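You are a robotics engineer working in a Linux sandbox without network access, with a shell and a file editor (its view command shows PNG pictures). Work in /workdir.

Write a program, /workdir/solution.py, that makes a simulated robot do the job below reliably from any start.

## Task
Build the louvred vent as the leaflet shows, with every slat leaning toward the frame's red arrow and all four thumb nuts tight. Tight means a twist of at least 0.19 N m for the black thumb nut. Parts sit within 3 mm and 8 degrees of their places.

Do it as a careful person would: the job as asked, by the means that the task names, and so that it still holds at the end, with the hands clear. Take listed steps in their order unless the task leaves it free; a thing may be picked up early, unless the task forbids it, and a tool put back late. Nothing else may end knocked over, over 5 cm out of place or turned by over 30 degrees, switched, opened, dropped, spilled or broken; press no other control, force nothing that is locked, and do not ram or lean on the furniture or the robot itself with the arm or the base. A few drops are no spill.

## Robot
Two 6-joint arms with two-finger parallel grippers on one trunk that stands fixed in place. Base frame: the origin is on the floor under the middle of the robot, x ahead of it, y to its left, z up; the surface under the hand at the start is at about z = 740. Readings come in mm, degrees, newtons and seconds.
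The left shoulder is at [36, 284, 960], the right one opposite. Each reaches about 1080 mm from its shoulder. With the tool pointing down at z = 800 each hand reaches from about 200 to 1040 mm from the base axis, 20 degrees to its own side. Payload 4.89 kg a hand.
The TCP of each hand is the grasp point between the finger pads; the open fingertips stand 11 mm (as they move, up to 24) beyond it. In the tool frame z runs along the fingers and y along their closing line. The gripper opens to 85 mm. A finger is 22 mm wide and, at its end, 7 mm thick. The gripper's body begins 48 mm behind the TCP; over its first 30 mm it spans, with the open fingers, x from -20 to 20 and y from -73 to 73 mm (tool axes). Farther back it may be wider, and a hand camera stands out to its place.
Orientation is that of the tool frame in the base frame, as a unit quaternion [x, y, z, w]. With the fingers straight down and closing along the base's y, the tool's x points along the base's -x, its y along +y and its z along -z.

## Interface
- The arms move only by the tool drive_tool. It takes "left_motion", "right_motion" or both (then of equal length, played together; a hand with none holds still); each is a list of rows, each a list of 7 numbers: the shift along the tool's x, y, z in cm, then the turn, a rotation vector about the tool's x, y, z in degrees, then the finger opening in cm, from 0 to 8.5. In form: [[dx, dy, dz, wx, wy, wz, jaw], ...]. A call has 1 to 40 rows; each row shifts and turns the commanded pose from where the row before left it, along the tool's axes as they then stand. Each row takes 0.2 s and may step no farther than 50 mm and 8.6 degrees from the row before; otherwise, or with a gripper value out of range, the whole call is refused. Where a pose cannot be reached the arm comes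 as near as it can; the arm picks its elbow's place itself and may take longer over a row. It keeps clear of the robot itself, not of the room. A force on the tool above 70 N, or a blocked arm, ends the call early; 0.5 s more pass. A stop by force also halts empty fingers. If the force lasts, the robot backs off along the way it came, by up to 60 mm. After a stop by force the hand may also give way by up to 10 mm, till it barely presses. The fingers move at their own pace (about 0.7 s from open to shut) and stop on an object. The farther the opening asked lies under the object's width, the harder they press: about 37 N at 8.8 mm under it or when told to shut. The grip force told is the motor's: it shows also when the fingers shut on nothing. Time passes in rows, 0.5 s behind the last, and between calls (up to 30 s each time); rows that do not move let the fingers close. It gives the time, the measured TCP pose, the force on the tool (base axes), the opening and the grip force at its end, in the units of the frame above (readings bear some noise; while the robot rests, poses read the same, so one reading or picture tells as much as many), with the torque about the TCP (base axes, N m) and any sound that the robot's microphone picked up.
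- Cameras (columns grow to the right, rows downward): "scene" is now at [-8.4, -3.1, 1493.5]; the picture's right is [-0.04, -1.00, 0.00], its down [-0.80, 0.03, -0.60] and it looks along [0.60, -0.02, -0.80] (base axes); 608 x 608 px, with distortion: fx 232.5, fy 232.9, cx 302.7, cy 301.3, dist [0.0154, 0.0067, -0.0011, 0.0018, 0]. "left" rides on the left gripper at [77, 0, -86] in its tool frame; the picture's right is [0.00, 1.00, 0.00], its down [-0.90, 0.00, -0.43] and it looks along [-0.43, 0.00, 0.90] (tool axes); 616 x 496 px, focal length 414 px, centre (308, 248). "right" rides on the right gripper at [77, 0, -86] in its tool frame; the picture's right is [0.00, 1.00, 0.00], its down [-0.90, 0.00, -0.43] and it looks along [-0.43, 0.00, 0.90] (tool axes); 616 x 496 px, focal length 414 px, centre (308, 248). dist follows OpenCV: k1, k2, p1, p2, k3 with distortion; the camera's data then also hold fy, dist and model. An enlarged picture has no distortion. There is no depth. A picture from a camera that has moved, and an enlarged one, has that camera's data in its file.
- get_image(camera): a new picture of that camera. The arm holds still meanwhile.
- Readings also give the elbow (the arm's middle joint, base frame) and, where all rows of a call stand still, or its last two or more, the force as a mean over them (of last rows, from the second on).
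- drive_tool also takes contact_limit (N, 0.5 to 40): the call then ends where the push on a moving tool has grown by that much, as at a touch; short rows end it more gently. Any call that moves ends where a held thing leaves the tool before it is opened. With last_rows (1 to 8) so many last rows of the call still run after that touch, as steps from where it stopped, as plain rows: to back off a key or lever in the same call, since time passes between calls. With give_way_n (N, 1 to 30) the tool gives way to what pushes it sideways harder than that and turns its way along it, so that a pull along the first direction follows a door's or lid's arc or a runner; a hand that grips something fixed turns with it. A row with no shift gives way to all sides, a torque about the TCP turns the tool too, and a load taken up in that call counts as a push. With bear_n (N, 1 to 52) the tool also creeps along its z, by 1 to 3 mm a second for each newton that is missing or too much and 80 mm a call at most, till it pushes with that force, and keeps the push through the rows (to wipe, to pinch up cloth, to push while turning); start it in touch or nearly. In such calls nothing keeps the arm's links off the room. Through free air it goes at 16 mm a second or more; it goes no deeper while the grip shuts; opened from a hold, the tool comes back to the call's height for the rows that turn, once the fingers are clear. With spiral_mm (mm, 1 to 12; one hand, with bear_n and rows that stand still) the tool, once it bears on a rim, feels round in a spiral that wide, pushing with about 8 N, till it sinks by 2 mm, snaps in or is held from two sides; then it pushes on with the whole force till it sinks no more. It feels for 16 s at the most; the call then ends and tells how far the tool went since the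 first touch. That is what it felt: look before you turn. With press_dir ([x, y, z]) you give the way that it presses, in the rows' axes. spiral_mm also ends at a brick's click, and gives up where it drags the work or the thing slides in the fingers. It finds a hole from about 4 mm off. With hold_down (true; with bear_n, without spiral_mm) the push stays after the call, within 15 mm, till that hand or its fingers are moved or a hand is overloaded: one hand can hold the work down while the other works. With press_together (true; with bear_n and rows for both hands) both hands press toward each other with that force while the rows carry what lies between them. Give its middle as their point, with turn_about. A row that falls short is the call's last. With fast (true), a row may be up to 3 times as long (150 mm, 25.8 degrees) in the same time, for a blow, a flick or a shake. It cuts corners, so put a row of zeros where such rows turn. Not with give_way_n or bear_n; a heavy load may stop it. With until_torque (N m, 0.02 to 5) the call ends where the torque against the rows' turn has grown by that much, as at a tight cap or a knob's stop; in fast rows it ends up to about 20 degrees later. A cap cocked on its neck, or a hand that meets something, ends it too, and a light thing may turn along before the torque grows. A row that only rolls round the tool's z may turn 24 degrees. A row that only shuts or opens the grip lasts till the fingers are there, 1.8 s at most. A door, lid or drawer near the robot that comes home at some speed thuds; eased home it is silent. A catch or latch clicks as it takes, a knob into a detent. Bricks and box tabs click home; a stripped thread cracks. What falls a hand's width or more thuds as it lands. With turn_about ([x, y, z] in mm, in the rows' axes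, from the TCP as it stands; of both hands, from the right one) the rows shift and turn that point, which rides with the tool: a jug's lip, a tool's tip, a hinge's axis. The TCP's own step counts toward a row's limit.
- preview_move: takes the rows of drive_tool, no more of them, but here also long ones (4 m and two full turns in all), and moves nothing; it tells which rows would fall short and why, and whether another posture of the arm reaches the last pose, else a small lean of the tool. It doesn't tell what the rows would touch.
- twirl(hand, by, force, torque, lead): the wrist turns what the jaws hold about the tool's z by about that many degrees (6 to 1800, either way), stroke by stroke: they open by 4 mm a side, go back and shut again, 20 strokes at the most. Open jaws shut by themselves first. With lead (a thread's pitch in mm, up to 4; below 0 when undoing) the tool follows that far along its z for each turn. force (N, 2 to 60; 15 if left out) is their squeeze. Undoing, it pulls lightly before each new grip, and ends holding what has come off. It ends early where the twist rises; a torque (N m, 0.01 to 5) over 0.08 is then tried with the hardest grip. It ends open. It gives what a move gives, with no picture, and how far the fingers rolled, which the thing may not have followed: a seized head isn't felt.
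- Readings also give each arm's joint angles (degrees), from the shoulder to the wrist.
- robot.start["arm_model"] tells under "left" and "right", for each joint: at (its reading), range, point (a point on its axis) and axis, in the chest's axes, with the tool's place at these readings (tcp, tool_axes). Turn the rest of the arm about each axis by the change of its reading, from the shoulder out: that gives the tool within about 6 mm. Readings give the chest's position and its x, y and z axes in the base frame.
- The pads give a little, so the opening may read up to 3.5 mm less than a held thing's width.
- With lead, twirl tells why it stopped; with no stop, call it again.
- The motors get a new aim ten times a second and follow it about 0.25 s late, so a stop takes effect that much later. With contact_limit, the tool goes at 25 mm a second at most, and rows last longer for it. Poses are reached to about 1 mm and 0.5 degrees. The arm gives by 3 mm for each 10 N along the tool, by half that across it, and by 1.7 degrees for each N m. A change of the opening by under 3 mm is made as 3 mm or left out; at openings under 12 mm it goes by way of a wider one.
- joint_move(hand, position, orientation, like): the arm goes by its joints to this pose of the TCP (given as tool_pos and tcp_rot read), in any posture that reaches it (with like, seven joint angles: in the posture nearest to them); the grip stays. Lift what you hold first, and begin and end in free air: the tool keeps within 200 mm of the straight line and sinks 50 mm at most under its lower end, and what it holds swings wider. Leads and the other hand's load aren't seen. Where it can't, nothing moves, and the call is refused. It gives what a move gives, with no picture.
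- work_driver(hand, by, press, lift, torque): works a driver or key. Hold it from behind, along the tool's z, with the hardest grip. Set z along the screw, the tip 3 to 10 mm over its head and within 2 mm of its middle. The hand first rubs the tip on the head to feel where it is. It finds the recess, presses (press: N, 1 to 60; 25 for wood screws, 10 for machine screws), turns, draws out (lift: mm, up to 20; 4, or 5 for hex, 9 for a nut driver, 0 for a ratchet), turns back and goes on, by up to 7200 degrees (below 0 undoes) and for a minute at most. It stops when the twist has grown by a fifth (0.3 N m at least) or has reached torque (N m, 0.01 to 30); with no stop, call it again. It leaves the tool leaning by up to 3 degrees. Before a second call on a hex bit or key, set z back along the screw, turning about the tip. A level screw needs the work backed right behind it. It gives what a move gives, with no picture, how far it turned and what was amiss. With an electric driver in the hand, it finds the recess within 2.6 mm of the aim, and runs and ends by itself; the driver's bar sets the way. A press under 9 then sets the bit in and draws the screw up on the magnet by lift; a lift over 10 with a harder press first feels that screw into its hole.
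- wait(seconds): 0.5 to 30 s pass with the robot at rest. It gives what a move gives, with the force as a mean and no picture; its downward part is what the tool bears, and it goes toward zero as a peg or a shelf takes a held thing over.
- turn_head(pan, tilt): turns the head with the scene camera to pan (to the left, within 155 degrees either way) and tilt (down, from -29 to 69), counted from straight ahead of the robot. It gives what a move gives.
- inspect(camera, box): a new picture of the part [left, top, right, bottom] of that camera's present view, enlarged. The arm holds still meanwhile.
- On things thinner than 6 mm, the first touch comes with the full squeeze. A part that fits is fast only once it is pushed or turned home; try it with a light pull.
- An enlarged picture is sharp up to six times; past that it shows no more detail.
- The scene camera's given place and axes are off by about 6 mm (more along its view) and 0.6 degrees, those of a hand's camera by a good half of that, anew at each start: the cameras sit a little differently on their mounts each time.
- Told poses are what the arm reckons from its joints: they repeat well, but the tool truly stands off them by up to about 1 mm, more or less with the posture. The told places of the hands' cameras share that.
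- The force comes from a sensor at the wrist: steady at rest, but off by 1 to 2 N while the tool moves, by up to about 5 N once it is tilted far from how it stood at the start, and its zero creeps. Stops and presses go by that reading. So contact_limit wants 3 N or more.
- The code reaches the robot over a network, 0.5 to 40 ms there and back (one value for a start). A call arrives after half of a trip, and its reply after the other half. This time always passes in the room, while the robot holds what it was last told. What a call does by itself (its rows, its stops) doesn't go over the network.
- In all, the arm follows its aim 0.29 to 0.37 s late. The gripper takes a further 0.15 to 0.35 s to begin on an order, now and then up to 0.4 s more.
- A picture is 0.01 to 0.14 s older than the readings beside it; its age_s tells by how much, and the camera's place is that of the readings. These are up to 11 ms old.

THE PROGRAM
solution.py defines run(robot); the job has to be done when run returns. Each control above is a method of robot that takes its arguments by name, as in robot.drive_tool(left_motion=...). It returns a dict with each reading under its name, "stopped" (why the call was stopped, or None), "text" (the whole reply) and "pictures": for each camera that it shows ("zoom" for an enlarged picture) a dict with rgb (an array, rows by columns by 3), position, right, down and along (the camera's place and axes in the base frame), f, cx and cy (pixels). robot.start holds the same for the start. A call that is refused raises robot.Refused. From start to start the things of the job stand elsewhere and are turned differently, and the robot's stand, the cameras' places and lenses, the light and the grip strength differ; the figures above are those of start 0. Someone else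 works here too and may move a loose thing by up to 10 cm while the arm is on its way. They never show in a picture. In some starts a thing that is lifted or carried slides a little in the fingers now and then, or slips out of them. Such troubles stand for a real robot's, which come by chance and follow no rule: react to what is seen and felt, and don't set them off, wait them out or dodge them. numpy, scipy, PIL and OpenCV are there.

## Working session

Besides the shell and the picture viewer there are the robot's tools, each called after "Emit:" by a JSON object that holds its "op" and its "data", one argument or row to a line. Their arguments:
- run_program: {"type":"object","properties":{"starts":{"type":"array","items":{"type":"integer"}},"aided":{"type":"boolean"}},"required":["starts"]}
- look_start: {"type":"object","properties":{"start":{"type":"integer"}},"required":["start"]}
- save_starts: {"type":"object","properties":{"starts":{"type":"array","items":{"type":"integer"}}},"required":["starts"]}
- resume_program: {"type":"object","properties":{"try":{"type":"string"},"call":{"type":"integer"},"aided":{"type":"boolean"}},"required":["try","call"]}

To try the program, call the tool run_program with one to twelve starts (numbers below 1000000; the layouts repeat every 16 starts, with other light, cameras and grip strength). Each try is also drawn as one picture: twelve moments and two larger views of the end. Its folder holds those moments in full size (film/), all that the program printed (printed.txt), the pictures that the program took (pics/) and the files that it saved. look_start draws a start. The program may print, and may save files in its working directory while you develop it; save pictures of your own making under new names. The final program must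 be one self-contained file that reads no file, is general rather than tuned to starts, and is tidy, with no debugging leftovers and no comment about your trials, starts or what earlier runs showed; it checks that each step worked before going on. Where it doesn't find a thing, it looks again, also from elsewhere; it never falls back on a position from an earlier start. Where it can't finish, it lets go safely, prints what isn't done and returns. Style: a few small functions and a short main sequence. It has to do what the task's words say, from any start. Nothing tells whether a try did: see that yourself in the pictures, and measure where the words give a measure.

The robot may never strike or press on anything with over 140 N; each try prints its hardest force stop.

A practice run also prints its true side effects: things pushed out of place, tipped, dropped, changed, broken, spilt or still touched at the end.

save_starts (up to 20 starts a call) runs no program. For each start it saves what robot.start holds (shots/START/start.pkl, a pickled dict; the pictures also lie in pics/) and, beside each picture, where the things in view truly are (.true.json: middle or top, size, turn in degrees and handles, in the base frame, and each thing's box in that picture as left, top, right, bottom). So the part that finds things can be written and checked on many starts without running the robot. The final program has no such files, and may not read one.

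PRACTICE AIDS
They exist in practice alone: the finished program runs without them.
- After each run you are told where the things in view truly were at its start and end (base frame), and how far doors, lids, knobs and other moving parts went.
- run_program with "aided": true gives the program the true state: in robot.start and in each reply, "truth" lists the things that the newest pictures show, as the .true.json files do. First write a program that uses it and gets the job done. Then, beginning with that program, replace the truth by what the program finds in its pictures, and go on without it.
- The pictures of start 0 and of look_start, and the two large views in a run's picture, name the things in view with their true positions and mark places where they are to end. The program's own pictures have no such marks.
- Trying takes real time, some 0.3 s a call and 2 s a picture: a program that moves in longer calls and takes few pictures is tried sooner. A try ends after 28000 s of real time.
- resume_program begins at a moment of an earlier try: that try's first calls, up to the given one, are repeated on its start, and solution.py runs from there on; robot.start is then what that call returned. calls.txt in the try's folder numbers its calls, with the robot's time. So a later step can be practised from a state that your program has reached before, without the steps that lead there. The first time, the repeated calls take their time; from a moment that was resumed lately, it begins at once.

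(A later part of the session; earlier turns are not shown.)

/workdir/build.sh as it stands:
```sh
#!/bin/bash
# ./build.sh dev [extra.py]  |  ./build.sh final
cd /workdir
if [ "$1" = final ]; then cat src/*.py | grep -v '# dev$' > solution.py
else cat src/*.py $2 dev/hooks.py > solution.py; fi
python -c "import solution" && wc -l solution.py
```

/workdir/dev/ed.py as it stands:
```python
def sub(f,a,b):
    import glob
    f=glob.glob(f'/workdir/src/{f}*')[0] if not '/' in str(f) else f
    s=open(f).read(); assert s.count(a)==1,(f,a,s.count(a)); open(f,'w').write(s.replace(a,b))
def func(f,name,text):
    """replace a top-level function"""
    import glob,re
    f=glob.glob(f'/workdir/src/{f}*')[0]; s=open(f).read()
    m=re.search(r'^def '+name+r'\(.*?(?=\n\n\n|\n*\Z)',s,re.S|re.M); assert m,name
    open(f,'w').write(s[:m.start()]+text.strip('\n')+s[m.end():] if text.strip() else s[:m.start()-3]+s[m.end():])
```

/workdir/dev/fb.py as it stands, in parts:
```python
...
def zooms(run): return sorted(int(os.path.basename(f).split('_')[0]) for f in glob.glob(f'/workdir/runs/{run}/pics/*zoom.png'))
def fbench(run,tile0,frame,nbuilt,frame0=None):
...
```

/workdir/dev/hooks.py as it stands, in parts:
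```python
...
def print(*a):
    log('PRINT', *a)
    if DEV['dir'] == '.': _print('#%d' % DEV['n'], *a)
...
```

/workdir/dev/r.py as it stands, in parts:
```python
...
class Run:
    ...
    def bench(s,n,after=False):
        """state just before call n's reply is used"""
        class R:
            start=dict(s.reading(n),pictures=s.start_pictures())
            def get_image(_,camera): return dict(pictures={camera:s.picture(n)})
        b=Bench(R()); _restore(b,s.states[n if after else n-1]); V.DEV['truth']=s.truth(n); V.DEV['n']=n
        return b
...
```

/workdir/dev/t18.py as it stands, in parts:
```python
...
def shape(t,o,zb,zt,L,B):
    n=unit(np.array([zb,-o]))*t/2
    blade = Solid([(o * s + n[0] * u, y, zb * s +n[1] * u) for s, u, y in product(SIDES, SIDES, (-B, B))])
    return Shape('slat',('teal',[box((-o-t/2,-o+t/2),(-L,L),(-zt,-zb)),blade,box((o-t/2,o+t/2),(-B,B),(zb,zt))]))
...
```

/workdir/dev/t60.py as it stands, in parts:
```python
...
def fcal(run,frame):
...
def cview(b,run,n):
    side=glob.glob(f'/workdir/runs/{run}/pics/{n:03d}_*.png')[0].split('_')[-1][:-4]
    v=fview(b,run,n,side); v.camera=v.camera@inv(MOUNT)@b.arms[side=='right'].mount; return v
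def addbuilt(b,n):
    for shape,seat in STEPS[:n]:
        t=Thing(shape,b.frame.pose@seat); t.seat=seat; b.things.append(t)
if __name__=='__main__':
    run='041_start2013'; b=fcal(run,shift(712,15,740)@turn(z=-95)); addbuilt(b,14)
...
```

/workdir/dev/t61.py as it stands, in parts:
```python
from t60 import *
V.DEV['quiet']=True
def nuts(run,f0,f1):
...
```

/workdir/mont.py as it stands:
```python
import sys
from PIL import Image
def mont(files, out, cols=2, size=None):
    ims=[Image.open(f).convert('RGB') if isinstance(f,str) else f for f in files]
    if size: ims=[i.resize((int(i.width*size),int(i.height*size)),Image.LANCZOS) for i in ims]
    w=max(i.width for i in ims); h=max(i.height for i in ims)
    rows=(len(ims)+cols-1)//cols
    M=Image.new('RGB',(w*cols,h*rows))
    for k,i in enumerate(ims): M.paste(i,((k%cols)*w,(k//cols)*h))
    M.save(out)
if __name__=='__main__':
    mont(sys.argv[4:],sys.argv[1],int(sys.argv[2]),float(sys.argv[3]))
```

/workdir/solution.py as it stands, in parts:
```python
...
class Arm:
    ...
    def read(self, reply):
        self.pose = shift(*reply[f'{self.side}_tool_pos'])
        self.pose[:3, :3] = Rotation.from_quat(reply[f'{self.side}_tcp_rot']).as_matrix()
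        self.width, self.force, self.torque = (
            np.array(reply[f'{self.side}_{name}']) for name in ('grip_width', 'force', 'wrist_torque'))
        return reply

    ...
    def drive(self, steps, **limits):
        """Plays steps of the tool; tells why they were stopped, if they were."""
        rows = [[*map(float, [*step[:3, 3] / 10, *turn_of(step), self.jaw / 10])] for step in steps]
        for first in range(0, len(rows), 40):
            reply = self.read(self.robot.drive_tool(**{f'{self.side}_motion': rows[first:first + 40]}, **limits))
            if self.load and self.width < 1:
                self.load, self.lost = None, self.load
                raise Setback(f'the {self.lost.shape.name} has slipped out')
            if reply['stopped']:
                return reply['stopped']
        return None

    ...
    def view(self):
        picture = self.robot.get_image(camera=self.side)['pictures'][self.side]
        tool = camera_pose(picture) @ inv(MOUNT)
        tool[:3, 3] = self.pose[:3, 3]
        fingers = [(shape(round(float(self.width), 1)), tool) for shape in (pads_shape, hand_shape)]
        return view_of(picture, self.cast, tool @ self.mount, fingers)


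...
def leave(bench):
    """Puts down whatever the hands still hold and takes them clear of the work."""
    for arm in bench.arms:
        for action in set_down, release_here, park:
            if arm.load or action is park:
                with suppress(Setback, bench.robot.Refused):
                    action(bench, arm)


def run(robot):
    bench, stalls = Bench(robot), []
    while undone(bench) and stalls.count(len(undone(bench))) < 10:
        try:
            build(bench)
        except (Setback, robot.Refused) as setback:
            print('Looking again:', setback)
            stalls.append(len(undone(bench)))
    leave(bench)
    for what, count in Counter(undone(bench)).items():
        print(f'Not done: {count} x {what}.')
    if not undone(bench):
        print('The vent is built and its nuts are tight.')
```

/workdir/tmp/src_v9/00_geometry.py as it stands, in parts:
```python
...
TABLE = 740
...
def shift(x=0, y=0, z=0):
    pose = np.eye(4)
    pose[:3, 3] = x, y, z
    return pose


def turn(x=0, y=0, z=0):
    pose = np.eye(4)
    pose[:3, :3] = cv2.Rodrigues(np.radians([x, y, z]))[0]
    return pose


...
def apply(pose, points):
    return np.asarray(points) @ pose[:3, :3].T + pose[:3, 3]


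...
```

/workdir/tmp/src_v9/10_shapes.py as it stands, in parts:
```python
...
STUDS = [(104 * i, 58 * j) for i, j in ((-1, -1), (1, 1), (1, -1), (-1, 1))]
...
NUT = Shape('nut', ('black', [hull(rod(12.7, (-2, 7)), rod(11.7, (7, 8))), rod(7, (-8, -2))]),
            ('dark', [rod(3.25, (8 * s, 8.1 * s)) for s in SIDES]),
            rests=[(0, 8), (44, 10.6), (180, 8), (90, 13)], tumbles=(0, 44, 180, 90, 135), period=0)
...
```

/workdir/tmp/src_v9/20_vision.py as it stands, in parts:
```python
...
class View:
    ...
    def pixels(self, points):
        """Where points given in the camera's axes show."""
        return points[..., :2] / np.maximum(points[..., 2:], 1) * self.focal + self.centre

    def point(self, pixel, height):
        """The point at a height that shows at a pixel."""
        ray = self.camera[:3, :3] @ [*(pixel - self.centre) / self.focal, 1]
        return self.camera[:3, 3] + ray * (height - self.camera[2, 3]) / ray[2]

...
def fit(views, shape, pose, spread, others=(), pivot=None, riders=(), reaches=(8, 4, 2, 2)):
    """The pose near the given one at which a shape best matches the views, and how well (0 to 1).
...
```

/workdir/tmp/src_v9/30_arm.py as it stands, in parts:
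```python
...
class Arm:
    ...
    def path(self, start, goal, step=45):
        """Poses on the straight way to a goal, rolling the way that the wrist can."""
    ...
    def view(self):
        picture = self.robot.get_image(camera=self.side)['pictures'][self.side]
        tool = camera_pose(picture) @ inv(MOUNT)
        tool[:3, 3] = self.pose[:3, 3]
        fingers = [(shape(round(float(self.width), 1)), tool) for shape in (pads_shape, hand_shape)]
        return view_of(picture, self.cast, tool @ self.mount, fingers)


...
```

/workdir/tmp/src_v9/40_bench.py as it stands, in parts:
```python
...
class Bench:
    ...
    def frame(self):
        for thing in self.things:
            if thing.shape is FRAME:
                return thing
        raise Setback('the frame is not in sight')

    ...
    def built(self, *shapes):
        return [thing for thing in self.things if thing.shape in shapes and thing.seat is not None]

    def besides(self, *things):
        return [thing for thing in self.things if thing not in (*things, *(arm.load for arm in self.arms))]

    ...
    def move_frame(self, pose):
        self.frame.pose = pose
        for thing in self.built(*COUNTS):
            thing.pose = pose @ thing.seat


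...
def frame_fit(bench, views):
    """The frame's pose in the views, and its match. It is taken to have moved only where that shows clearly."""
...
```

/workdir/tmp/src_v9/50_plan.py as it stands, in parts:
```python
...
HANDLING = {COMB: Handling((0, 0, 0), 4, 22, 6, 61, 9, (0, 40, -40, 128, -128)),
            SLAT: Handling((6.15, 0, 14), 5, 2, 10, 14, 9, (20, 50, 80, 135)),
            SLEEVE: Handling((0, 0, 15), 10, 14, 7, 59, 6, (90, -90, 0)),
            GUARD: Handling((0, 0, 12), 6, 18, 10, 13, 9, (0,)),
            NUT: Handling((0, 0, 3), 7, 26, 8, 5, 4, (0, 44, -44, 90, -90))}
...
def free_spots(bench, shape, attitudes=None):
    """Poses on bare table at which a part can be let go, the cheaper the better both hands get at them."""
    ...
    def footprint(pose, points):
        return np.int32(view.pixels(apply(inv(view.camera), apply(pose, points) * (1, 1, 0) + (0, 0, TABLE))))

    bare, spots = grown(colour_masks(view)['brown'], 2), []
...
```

```bash
cd /workdir/dev && export OMP_NUM_THREADS=1 PYTHONPATH=.:$PYTHONPATH && cat > t62.py <<'E'
from t60 import *
import traceback
run='042_start2025'; z=zooms(run); frame=shift(665,-132,740)@turn(z=-91)
b=fbench(run,z[-7],frame,10); print('scene error at table front',(b.scene_error@shift(313,0,740))[:3,3]-(313,0,740),'front',b.front)
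for s in HANDLING:
    try: print(s.name,len(free_spots(b,s)))
    except Exception as e: print(s.name,repr(e))
E
python t62.py
python - <<'E'
from ed import *
sub('50','''        return np.int32(view.pixels(apply(inv(view.camera), apply(pose, points) * (1, 1, 0) + (0, 0, TABLE))))
''','''        pixels = view.pixels(apply(inv(view.camera), apply(pose, points) * (1, 1, 0) + (0, 0, TABLE)))
        return np.int32(pixels.clip(0, np.subtract(view.rgb.shape[1::-1], 1)))
''')
E
python t62.py
sed -i "s/^V.DEV\['quiet'\]=True/V.DEV['quiet']=not os.environ.get('LOUD')/" t61.py; LOUD=1 python t61.py 041_start2019:631,-165,12 2>&1 | head
```

```text
#0 0s c6 leaflet leaflet [895.8 -90.8 744. ] yaw -4.3 tilt 30.0 pitch 0.0 m0.77 0.78
scene error at table front [16.3  -6.06 10.34] front 432.8728634185348
comb 500
slat 400
sleeve 300
guard IndexError('index 900 is out of bounds for axis 0 with size 900')
nut 500
#0 0s c5 leaflet leaflet [895.8 -90.8 744. ] yaw -4.3 tilt 30.0 pitch 0.0 m0.77 0.78
scene error at table front [16.3  -6.06 10.34] front 432.8728634185348
comb 500
slat 400
sleeve 300
guard 0
nut 500
#0 0s c1 calibrated left [ 2.73  1.31  4.13  0.04  0.07 -0.15  3.65  1.62 -0.03  0.    0.    0.41] 0.90
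#0 0s c1 calibrated right [ 1.82  1.8  -2.16  0.22 -0.22 -0.1   1.63 -0.62 -0.02  0.    0.   -0.01] 0.92
#0 0s c1 frame -0.1 0.5 0.0 -0.0 -0.0 0.0 0.24 frame [ 631.7 -163.9  739.9] yaw 12.4 tilt 0.0 pitch 0.0
Traceback (most recent call last):
  File "/workdir/dev/t61.py", line 19, in <module>
    run,*f=a.split(':'); f=[[float(x) for x in g.split(',')] for g in f]; nuts(run,f[0],f[-1])
                                                                          ~~~~^^^^^^^^^^^^^^^^
  File "/workdir/dev/t61.py", line 13, in nuts
    check_frame(b,views); aim=views[0].point(np.array([308.,220]),800)
    ~~~~~~~~~~~^^^^^^^^^
```

```bash
cd /workdir/dev && export OMP_NUM_THREADS=1 PYTHONPATH=.:$PYTHONPATH && cat > t61.py <<'E'
from t60 import *
V.DEV['quiet']=not os.environ.get('LOUD')
def numbering(run):
    calls=[l.split()[-1] for l in open(f'/workdir/runs/{run}/calls.txt') if l.split() and l.split()[0].isdigit()]
    pics=sorted(int(os.path.basename(f).split('_')[0]) for f in glob.glob(f'/workdir/runs/{run}/pics/*.png'))
    idx=[i for i,c in enumerate(calls) if c in('get_image','inspect')]; return calls,idx,dict(zip(idx[::-1],pics[::-1]))
def nuts(run,f0,f1):
    b=fcal(run,shift(*f0[:2],740)@turn(z=f0[2])); b.frame.pose=shift(*np.subtract(f1[:2],f0[:2]))@b.frame.pose; addbuilt(b,19)
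    calls,idx,num=numbering(run); out={}
    for i,c in enumerate(calls[:-1]):
        if c=='twirl' and calls[i+1]!='twirl':
            k=0
            while calls[i-k]=='twirl': k+=1
            ns=[num[j] for j in [j for j in idx if j>i][:2]]; views=[cview(b,run,n) for n in ns]
            aim=views[0].point(np.array([308.,220]),800)
            s=min(range(4),key=lambda s:norm(apply(b.frame.pose,(*STUDS[s],60))-aim)); nut=b.built(NUT)[s]; nut.seat=shift(*STUDS[s],60); b.move_frame(b.frame.pose)
            fp,fm=frame_fit(b,views)
            if fm>.35: b.move_frame(fp)
            pose,m=max((fit(views,NUT,shift(*aim[:2],740+z),(3,3,9,.05,.05,.05),b.besides(nut),reaches=(12,6,3,2)) for z in(60,63,66) for aim in (aim,nut.pose[:3,3])),key=lambda r:r[1])
            out[s]='%d z %.1f m%.2f f%.2f x%d'%(ns[0],pose[2,3],m,fm,k)
    print(run[-4:],' | '.join(str(out.get(s)) for s in range(4)),flush=True)
if __name__=='__main__':
  for a in sys.argv[1:]:
    run,*f=a.split(':'); f=[[float(x) for x in g.split(',')] for g in f]; nuts(run,f[0],f[-1])
E
python t61.py 041_start2012:672,-35,-174 041_start2013:712,15,-95 041_start2014:704,-81,-121 041_start2015:636,-65,-88 041_start2016:744,-106,-93 041_start2017:725,-80,-90 041_start2018:675,-76,-102 041_start2019:631,-165,12 041_start2020:601,-26,81 041_start2021:725,-26,-89 041_start2022:768,-87,176:754,-86 041_start2023:637,-129,-88 > /tmp/a1 2>&1 &
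cd /workdir/dev && export OMP_NUM_THREADS=1 PYTHONPATH=.:$PYTHONPATH && sleep 1 && python t61.py 042_start2024:793,-199,-89 042_start2026:754,-92,25 042_start2027:867,-40,-90:822,-32 042_start2028:672,-35,-174 042_start2029:712,15,-95 042_start2030:704,-81,-121 042_start2031:636,-65,-88 042_start2032:744,-106,-93 042_start2033:725,-80,-90 042_start2034:675,-76,-102 042_start2035:631,-165,12; wait; cat /tmp/a1
```

```text
Traceback (most recent call last):
  File "/workdir/dev/t61.py", line 24, in <module>
    run,*f=a.split(':'); f=[[float(x) for x in g.split(',')] for g in f]; nuts(run,f[0],f[-1])
                                                                          ~~~~^^^^^^^^^^^^^^^^
  File "/workdir/dev/t61.py", line 19, in nuts
    pose,m=max((fit(views,NUT,shift(*aim[:2],740+z),(3,3,9,.05,.05,.05),b.besides(nut),reaches=(12,6,3,2)) for z in(60,63,66) for aim in (aim,nut.pose[:3,3])),key=lambda r:r[1])
           ~~~^^^^^^^^^^^^^^^^^^^^^^^^^^^^^^^^^^^^^^^^^^^^^^^^^^^^^^^^^^^^^^^^^^^^^^^^^^^^^^^^^^^^^^^^^^^^^^^^^^^^^^^^^^^^^^^^^^^^^^^^^^^^^^^^^^^^^^^^^^^^^^^^^^^^^^^^^^^^^^^^^^^
  File "/workdir/dev/t61.py", line 19, in <genexpr>
    pose,m=max((fit(views,NUT,shift(*aim[:2],740+z),(3,3,9,.05,.05,.05),b.besides(nut),reaches=(12,6,3,2)) for z in(60,63,66) for aim in (aim,nut.pose[:3,3])),key=lambda r:r[1])
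                                                                                                                                          ^^^
UnboundLocalError: cannot access local variable 'aim' where it is not associated with a valueTraceback (most recent call last):
  File "/workdir/dev/t61.py", line 24, in <module>
    run,*f=a.split(':'); f=[[float(x) for x in g.split(',')] for g in f]; nuts(run,f[0],f[-1])
                                                                          ~~~~^^^^^^^^^^^^^^^^
  File "/workdir/dev/t61.py", line 19, in nuts
    pose,m=max((fit(views,NUT,shift(*aim[:2],740+z),(3,3,9,.05,.05,.05),b.besides(nut),reaches=(12,6,3,2)) for z in(60,63,66) for aim in (aim,nut.pose[:3,3])),key=lambda r:r[1])
           ~~~^^^^^^^^^^^^^^^^^^^^^^^^^^^^^^^^^^^^^^^^^^^^^^^^^^^^^^^^^^^^^^^^^^^^^^^^^^^^^^^^^^^^^^^^^^^^^^^^^^^^^^^^^^^^^^^^^^^^^^^^^^^^^^^^^^^^^^^^^^^^^^^^^^^^^^^^^^^^^^^^^^^
  File "/workdir/dev/t61.py", line 19, in <genexpr>
    pose,m=max((fit(views,NUT,shift(*aim[:2],740+z),(3,3,9,.05,.05,.05),b.besides(nut),reaches=(12,6,3,2)) for z in(60,63,66) for aim in (aim,nut.pose[:3,3])),key=lambda r:r[1])
                                                                                                                                          ^^^
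UnboundLocalError: cannot access local variable 'aim' where it is not associated with a value
```

```bash
cd /workdir/dev; export OMP_NUM_THREADS=1 PYTHONPATH=.:$PYTHONPATH; sed -i 's/shift(\*aim\[:2\],740+z)/shift(*at[:2],740+z)/; s/for aim in (aim,/for at in (aim,/' t61.py
python t61.py 041_start2012:672,-35,-174 041_start2013:712,15,-95 041_start2014:704,-81,-121 041_start2015:636,-65,-88 041_start2016:744,-106,-93 041_start2017:725,-80,-90 041_start2018:675,-76,-102 041_start2019:631,-165,12 041_start2020:601,-26,81 041_start2021:725,-26,-89 041_start2022:768,-87,176:754,-86 041_start2023:637,-129,-88 > /tmp/a1 2>&1 &
python t61.py 042_start2024:793,-199,-89 042_start2026:754,-92,25 042_start2027:867,-40,-90:822,-32 042_start2028:672,-35,-174 042_start2029:712,15,-95 042_start2030:704,-81,-121 042_start2031:636,-65,-88 042_start2032:744,-106,-93 042_start2033:725,-80,-90 042_start2034:675,-76,-102 042_start2035:631,-165,12 > /tmp/a2 2>&1; wait; cat /tmp/a1 /tmp/a2 | cut -c1-200
```

```text
2012 650 z 799.6 m0.74 f0.62 x4 | 690 z 799.7 m0.71 f0.62 x4 | 670 z 800.1 m0.71 f0.61 x4 | 629 z 799.6 m0.73 f0.64 x4
2013 805 z 799.6 m0.76 f0.58 x4 | 868 z 800.5 m0.83 f0.73 x4 | 848 z 800.6 m0.77 f0.69 x4 | 827 z 800.5 m0.82 f0.66 x4
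2014 656 z 799.1 m0.70 f0.56 x4 | 677 z 798.8 m0.65 f0.60 x4 | 636 z 799.7 m0.69 f0.57 x4 | 613 z 799.2 m0.69 f0.58 x4
2015 647 z 799.8 m0.79 f0.70 x4 | 689 z 799.8 m0.81 f0.69 x4 | 710 z 800.3 m0.75 f0.68 x4 | 668 z 799.9 m0.79 f0.68 x4
2016 684 z 799.5 m0.79 f0.71 x4 | 726 z 799.1 m0.78 f0.62 x4 | 706 z 799.8 m0.76 f0.65 x5 | 662 z 800.4 m0.79 f0.64 x4
2017 624 z 799.7 m0.80 f0.69 x4 | 603 z 799.3 m0.80 f0.69 x4 | 664 z 799.6 m0.77 f0.68 x4 | 644 z 799.9 m0.82 f0.66 x4
2018 612 z 799.1 m0.81 f0.62 x4 | 634 z 798.9 m0.84 f0.73 x4 | 674 z 799.2 m0.79 f0.59 x4 | 654 z 799.0 m0.81 f0.65 x4
2019 701 z 799.5 m0.77 f0.65 x4 | 659 z 799.9 m0.81 f0.65 x4 | 680 z 800.1 m0.81 f0.72 x4 | 721 z 800.0 m0.81 f0.67 x4
2020 640 z 799.5 m0.78 f0.67 x4 | 662 z 799.9 m0.75 f0.67 x4 | 599 z 799.5 m0.82 f0.66 x4 | 620 z 800.0 m0.75 f0.66 x4
2021 617 z 799.8 m0.76 f0.63 x4 | 596 z 799.8 m0.78 f0.69 x4 | 638 z 800.1 m0.81 f0.63 x4 | 659 z 799.2 m0.79 f0.67 x4
2022 773 z 800.0 m0.80 f0.64 x4 | 794 z 800.4 m0.82 f0.69 x4 | 814 z 800.6 m0.78 f0.64 x4 | 834 z 800.0 m0.80 f0.71 x4
2023 673 z 800.7 m0.69 f0.66 x4 | 653 z 800.6 m0.81 f0.71 x4 | 631 z 801.1 m0.82 f0.69 x4 | 693 z 800.9 m0.80 f0.69 x4
2024 701 z 799.6 m0.78 f0.69 x4 | 661 z 800.9 m0.85 f0.71 x4 | 681 z 799.9 m0.81 f0.69 x4 | 640 z 800.4 m0.81 f0.70 x4
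2026 623 z 800.1 m0.71 f0.65 x4 | 602 z 800.4 m0.76 f0.67 x4 | 664 z 800.0 m0.74 f0.71 x4 | 643 z 799.9 m0.75 f0.63 x4
2027 662 z 800.3 m0.81 f0.02 x4 | 715 z 799.5 m0.84 f0.03 x4 | 683 z 800.7 m0.77 f0.04 x4 | 749 z 800.1 m0.77 f0.62 x4
2028 710 z 799.9 m0.79 f0.68 x4 | 751 z 799.6 m0.78 f0.69 x4 | 730 z 800.2 m0.78 f0.70 x4 | 690 z 799.9 m0.83 f0.70 x4
2029 651 z 799.8 m0.79 f0.69 x4 | 671 z 799.8 m0.83 f0.74 x4 | 631 z 799.7 m0.73 f0.66 x4 | 610 z 800.5 m0.79 f0.67 x4
2030 600 z 800.2 m0.66 f0.60 x4 | 642 z 799.2 m0.75 f0.57 x4 | 662 z 799.3 m0.65 f0.57 x4 | 622 z 800.3 m0.72 f0.57 x4
2031 596 z 799.2 m0.75 f0.65 x4 | 618 z 798.9 m0.76 f0.55 x4 | 638 z 799.4 m0.76 f0.62 x4 | 658 z 799.3 m0.76 f0.64 x4
2032 753 z 799.6 m0.70 f0.62 x4 | 794 z 800.8 m0.79 f0.66 x4 | 773 z 800.0 m0.80 f0.68 x4 | 732 z 800.9 m0.79 f0.67 x4
2033 663 z 799.1 m0.77 f0.65 x4 | 599 z 799.9 m0.78 f0.72 x4 | 643 z 799.0 m0.76 f0.61 x4 | 622 z 798.9 m0.79 f0.59 x4
2034 631 z 800.4 m0.75 f0.67 x4 | 652 z 800.7 m0.71 f0.65 x4 | 673 z 800.3 m0.74 f0.71 x4 | 693 z 800.3 m0.81 f0.74 x4
2035 707 z 799.7 m0.76 f0.59 x4 | 687 z 799.5 m0.76 f0.65 x4 | 727 z 799.2 m0.77 f0.64 x4 | 747 z 799.2 m0.72 f0.59 x4
```

```bash
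cd /workdir && ls runs/041_start2022/pics | grep png | grep -v zoom | awk -F_ '$1>560' | tr '\n' ' '; python - <<'E'
import glob,os
from PIL import Image,ImageDraw
from mont import mont
fs=[f for f in sorted(glob.glob('runs/041_start2022/pics/*.png')) if 600<int(os.path.basename(f)[:3])<760 and ('left' in f or 'right' in f)]
ims=[]
for f in fs:
    im=Image.open(f).convert('RGB').resize((246,198),Image.LANCZOS); ImageDraw.Draw(im).text((3,3),os.path.basename(f),fill=(255,0,0)); ims.append(im)
mont(ims,'tmp/m1.png',7)
E
```

```text
563_right.png 565_right.png 567_scene.png 576_right.png 578_right.png 580_right.png 588_right.png 595_right.png 598_right.png 600_right.png 602_right.png 604_right.png 612_right.png 619_right.png 621_right.png 623_right.png 626_right.png 628_right.png 635_right.png 643_right.png 645_right.png 647_right.png 649_right.png 651_right.png 659_right.png 664_right.png 669_right.png 674_right.png 680_right.png 687_right.png 695_scene.png 712_scene.png 721_right.png 723_right.png 725_right.png 732_right.png 740_right.png 742_right.png 753_right.png 755_right.png 757_right.png 759_right.png 773_right.png 775_right.png 777_right.png 779_right.png 794_right.png 796_right.png 798_right.png 800_right.png 814_right.png 816_right.png 818_right.png 820_right.png 834_right.png 836_right.png 
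```

View /workdir/tmp/m1.png

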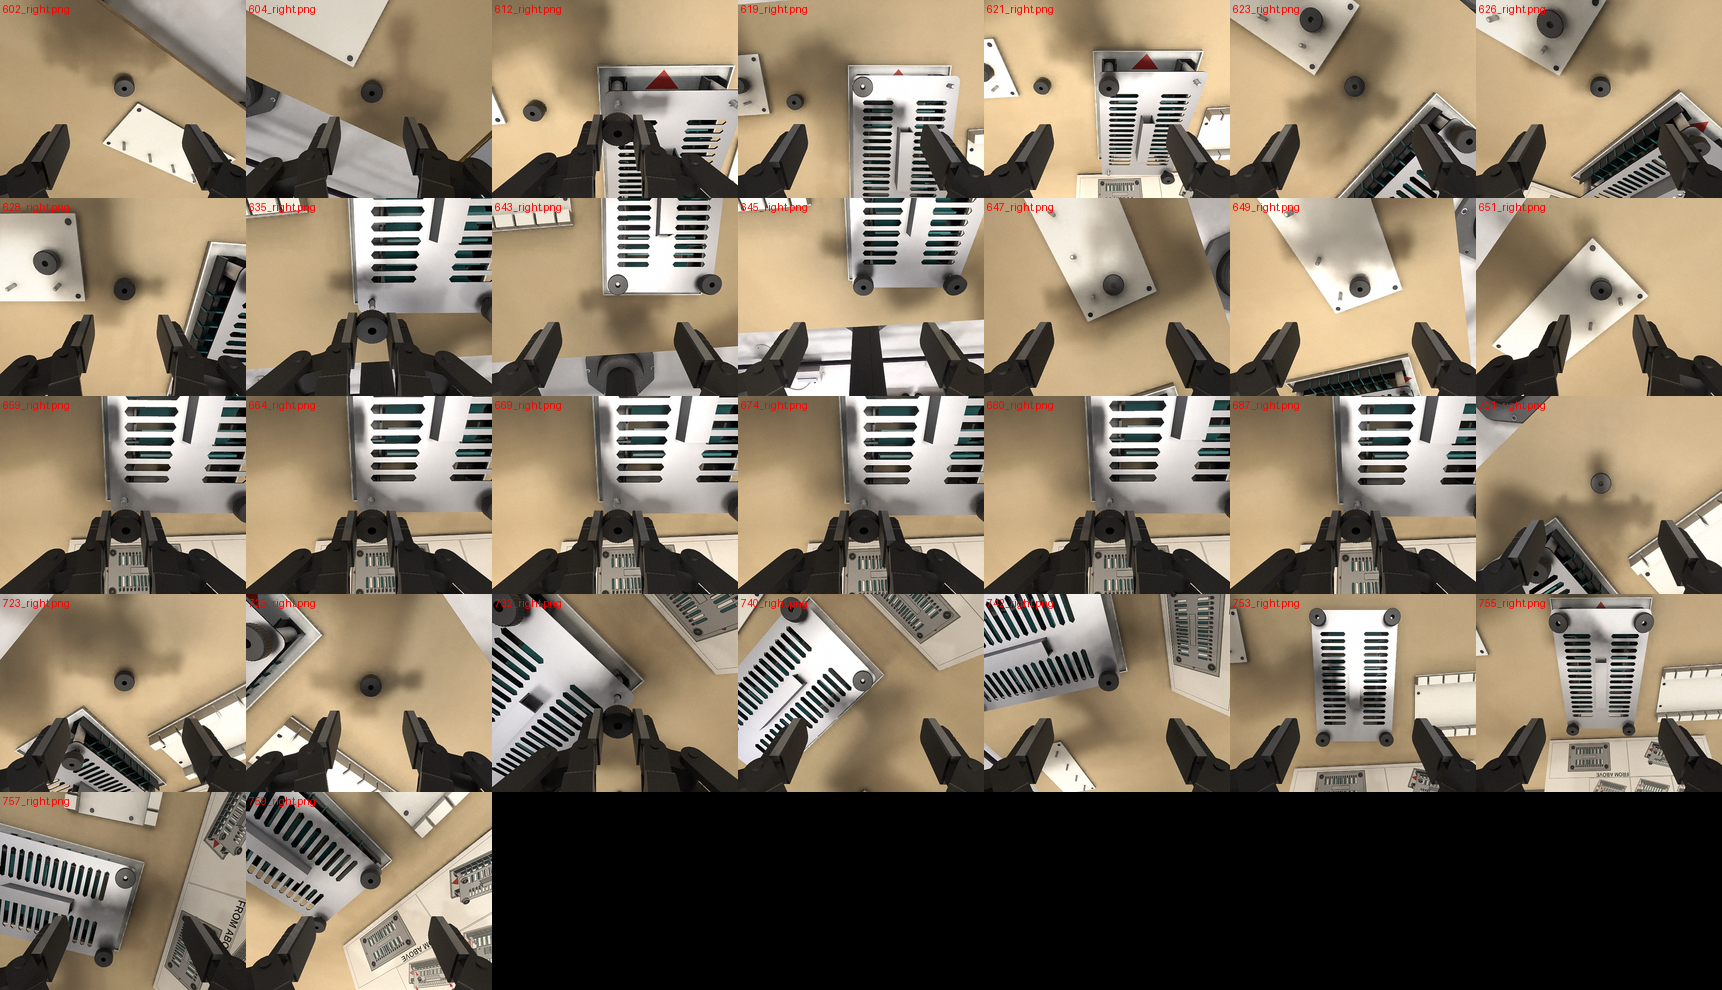

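```bash
cd /workdir/dev; export OMP_NUM_THREADS=1 PYTHONPATH=.:$PYTHONPATH; python - <<'E'
from ed import *
sub('60','with suppress(Setback, bench.robot.Refused):','with suppress(Exception):')
sub('60','''        except (Setback, robot.Refused) as setback:
''','''        except Exception as setback:                            # also a refused call or a picture that makes no sense
''')
E
cd ..; ./build.sh final; diff solution.py tmp/solution_v9.py; grep -nE 'log\(|show\(|DEBUG' solution.py; awk 'length>120' solution.py; rm -rf tmp/src_v10; cp -r src tmp/src_v10; cp solution.py tmp/solution_v10.py
python - <<'E'
import ast,re
src=open('/workdir/solution.py').read(); tree=ast.parse(src)
names={n.name for n in ast.walk(tree) if isinstance(n,(ast.FunctionDef,ast.ClassDef))}|{n.id for n in ast.walk(tree) if isinstance(n,ast.Name) and isinstance(n.ctx,ast.Store)}|{n.attr for n in ast.walk(tree) if isinstance(n,ast.Attribute) and isinstance(n.ctx,ast.Store)}|{a.asname or a.name for n in ast.walk(tree) if isinstance(n,(ast.Import,ast.ImportFrom)) for a in n.names}
used={n.id for n in ast.walk(tree) if isinstance(n,ast.Name) and isinstance(n.ctx,ast.Load)}|{n.attr for n in ast.walk(tree) if isinstance(n,ast.Attribute) and isinstance(n.ctx,ast.Load)}
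print('unused',names-used)
import builtins
args={a.arg for n in ast.walk(tree) if isinstance(n,ast.arguments) for a in [*n.args,*n.kwonlyargs,*filter(None,[n.vararg,n.kwarg])]}
print('undefined',{n.id for n in ast.walk(tree) if isinstance(n,ast.Name)}-names-args-set(dir(builtins)))
E
```

```text
1636 solution.py
1207,1208c1207
<         pixels = view.pixels(apply(inv(view.camera), apply(pose, points) * (1, 1, 0) + (0, 0, TABLE)))
<         return np.int32(pixels.clip(0, np.subtract(view.rgb.shape[1::-1], 1)))
---
>         return np.int32(view.pixels(apply(inv(view.camera), apply(pose, points) * (1, 1, 0) + (0, 0, TABLE))))
1620c1619
<                 with suppress(Exception):
---
>                 with suppress(Setback, bench.robot.Refused):
1629c1628
<         except Exception as setback:                            # also a refused call or a picture that makes no sense
---
>         except (Setback, robot.Refused) as setback:
unused {'_', 'force', '__init__', 'torque', '__getitem__'}
undefined {'setback'}
```

```bash
cd /workdir/dev; export OMP_NUM_THREADS=1 PYTHONPATH=.:$PYTHONPATH; python - <<'E'
from ed import *
sub('30','''        self.width, self.force, self.torque = (
            np.array(reply[f'{self.side}_{name}']) for name in ('grip_width', 'force', 'wrist_torque'))
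''','''        self.width = float(reply[f'{self.side}_grip_width'])
        self.force, self.torque = (np.array(reply[f'{self.side}_{name}']) for name in ('force', 'wrist_torque'))  # dev
''')
sub('30','round(float(self.width), 1)','round(self.width, 1)')
sub('30','for first in range(0, len(rows), 40):','for at in range(0, len(rows), 40):')
sub('30','rows[first:first + 40]','rows[at:at + 40]')
E
cd ..; ./build.sh final; diff solution.py tmp/solution_v10.py; rm -rf tmp/src_v10; cp -r src tmp/src_v10; cp solution.py tmp/solution_v10.py
```

```text
1635 solution.py
701c701,702
<         self.width = float(reply[f'{self.side}_grip_width'])
---
>         self.width, self.force, self.torque = (
>             np.array(reply[f'{self.side}_{name}']) for name in ('grip_width', 'force', 'wrist_torque'))
738,739c739,740
<         for at in range(0, len(rows), 40):
<             reply = self.read(self.robot.drive_tool(**{f'{self.side}_motion': rows[at:at + 40]}, **limits))
---
>         for first in range(0, len(rows), 40):
>             reply = self.read(self.robot.drive_tool(**{f'{self.side}_motion': rows[first:first + 40]}, **limits))
771c772
<         fingers = [(shape(round(self.width, 1)), tool) for shape in (pads_shape, hand_shape)]
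---
>         fingers = [(shape(round(float(self.width), 1)), tool) for shape in (pads_shape, hand_shape)]
```

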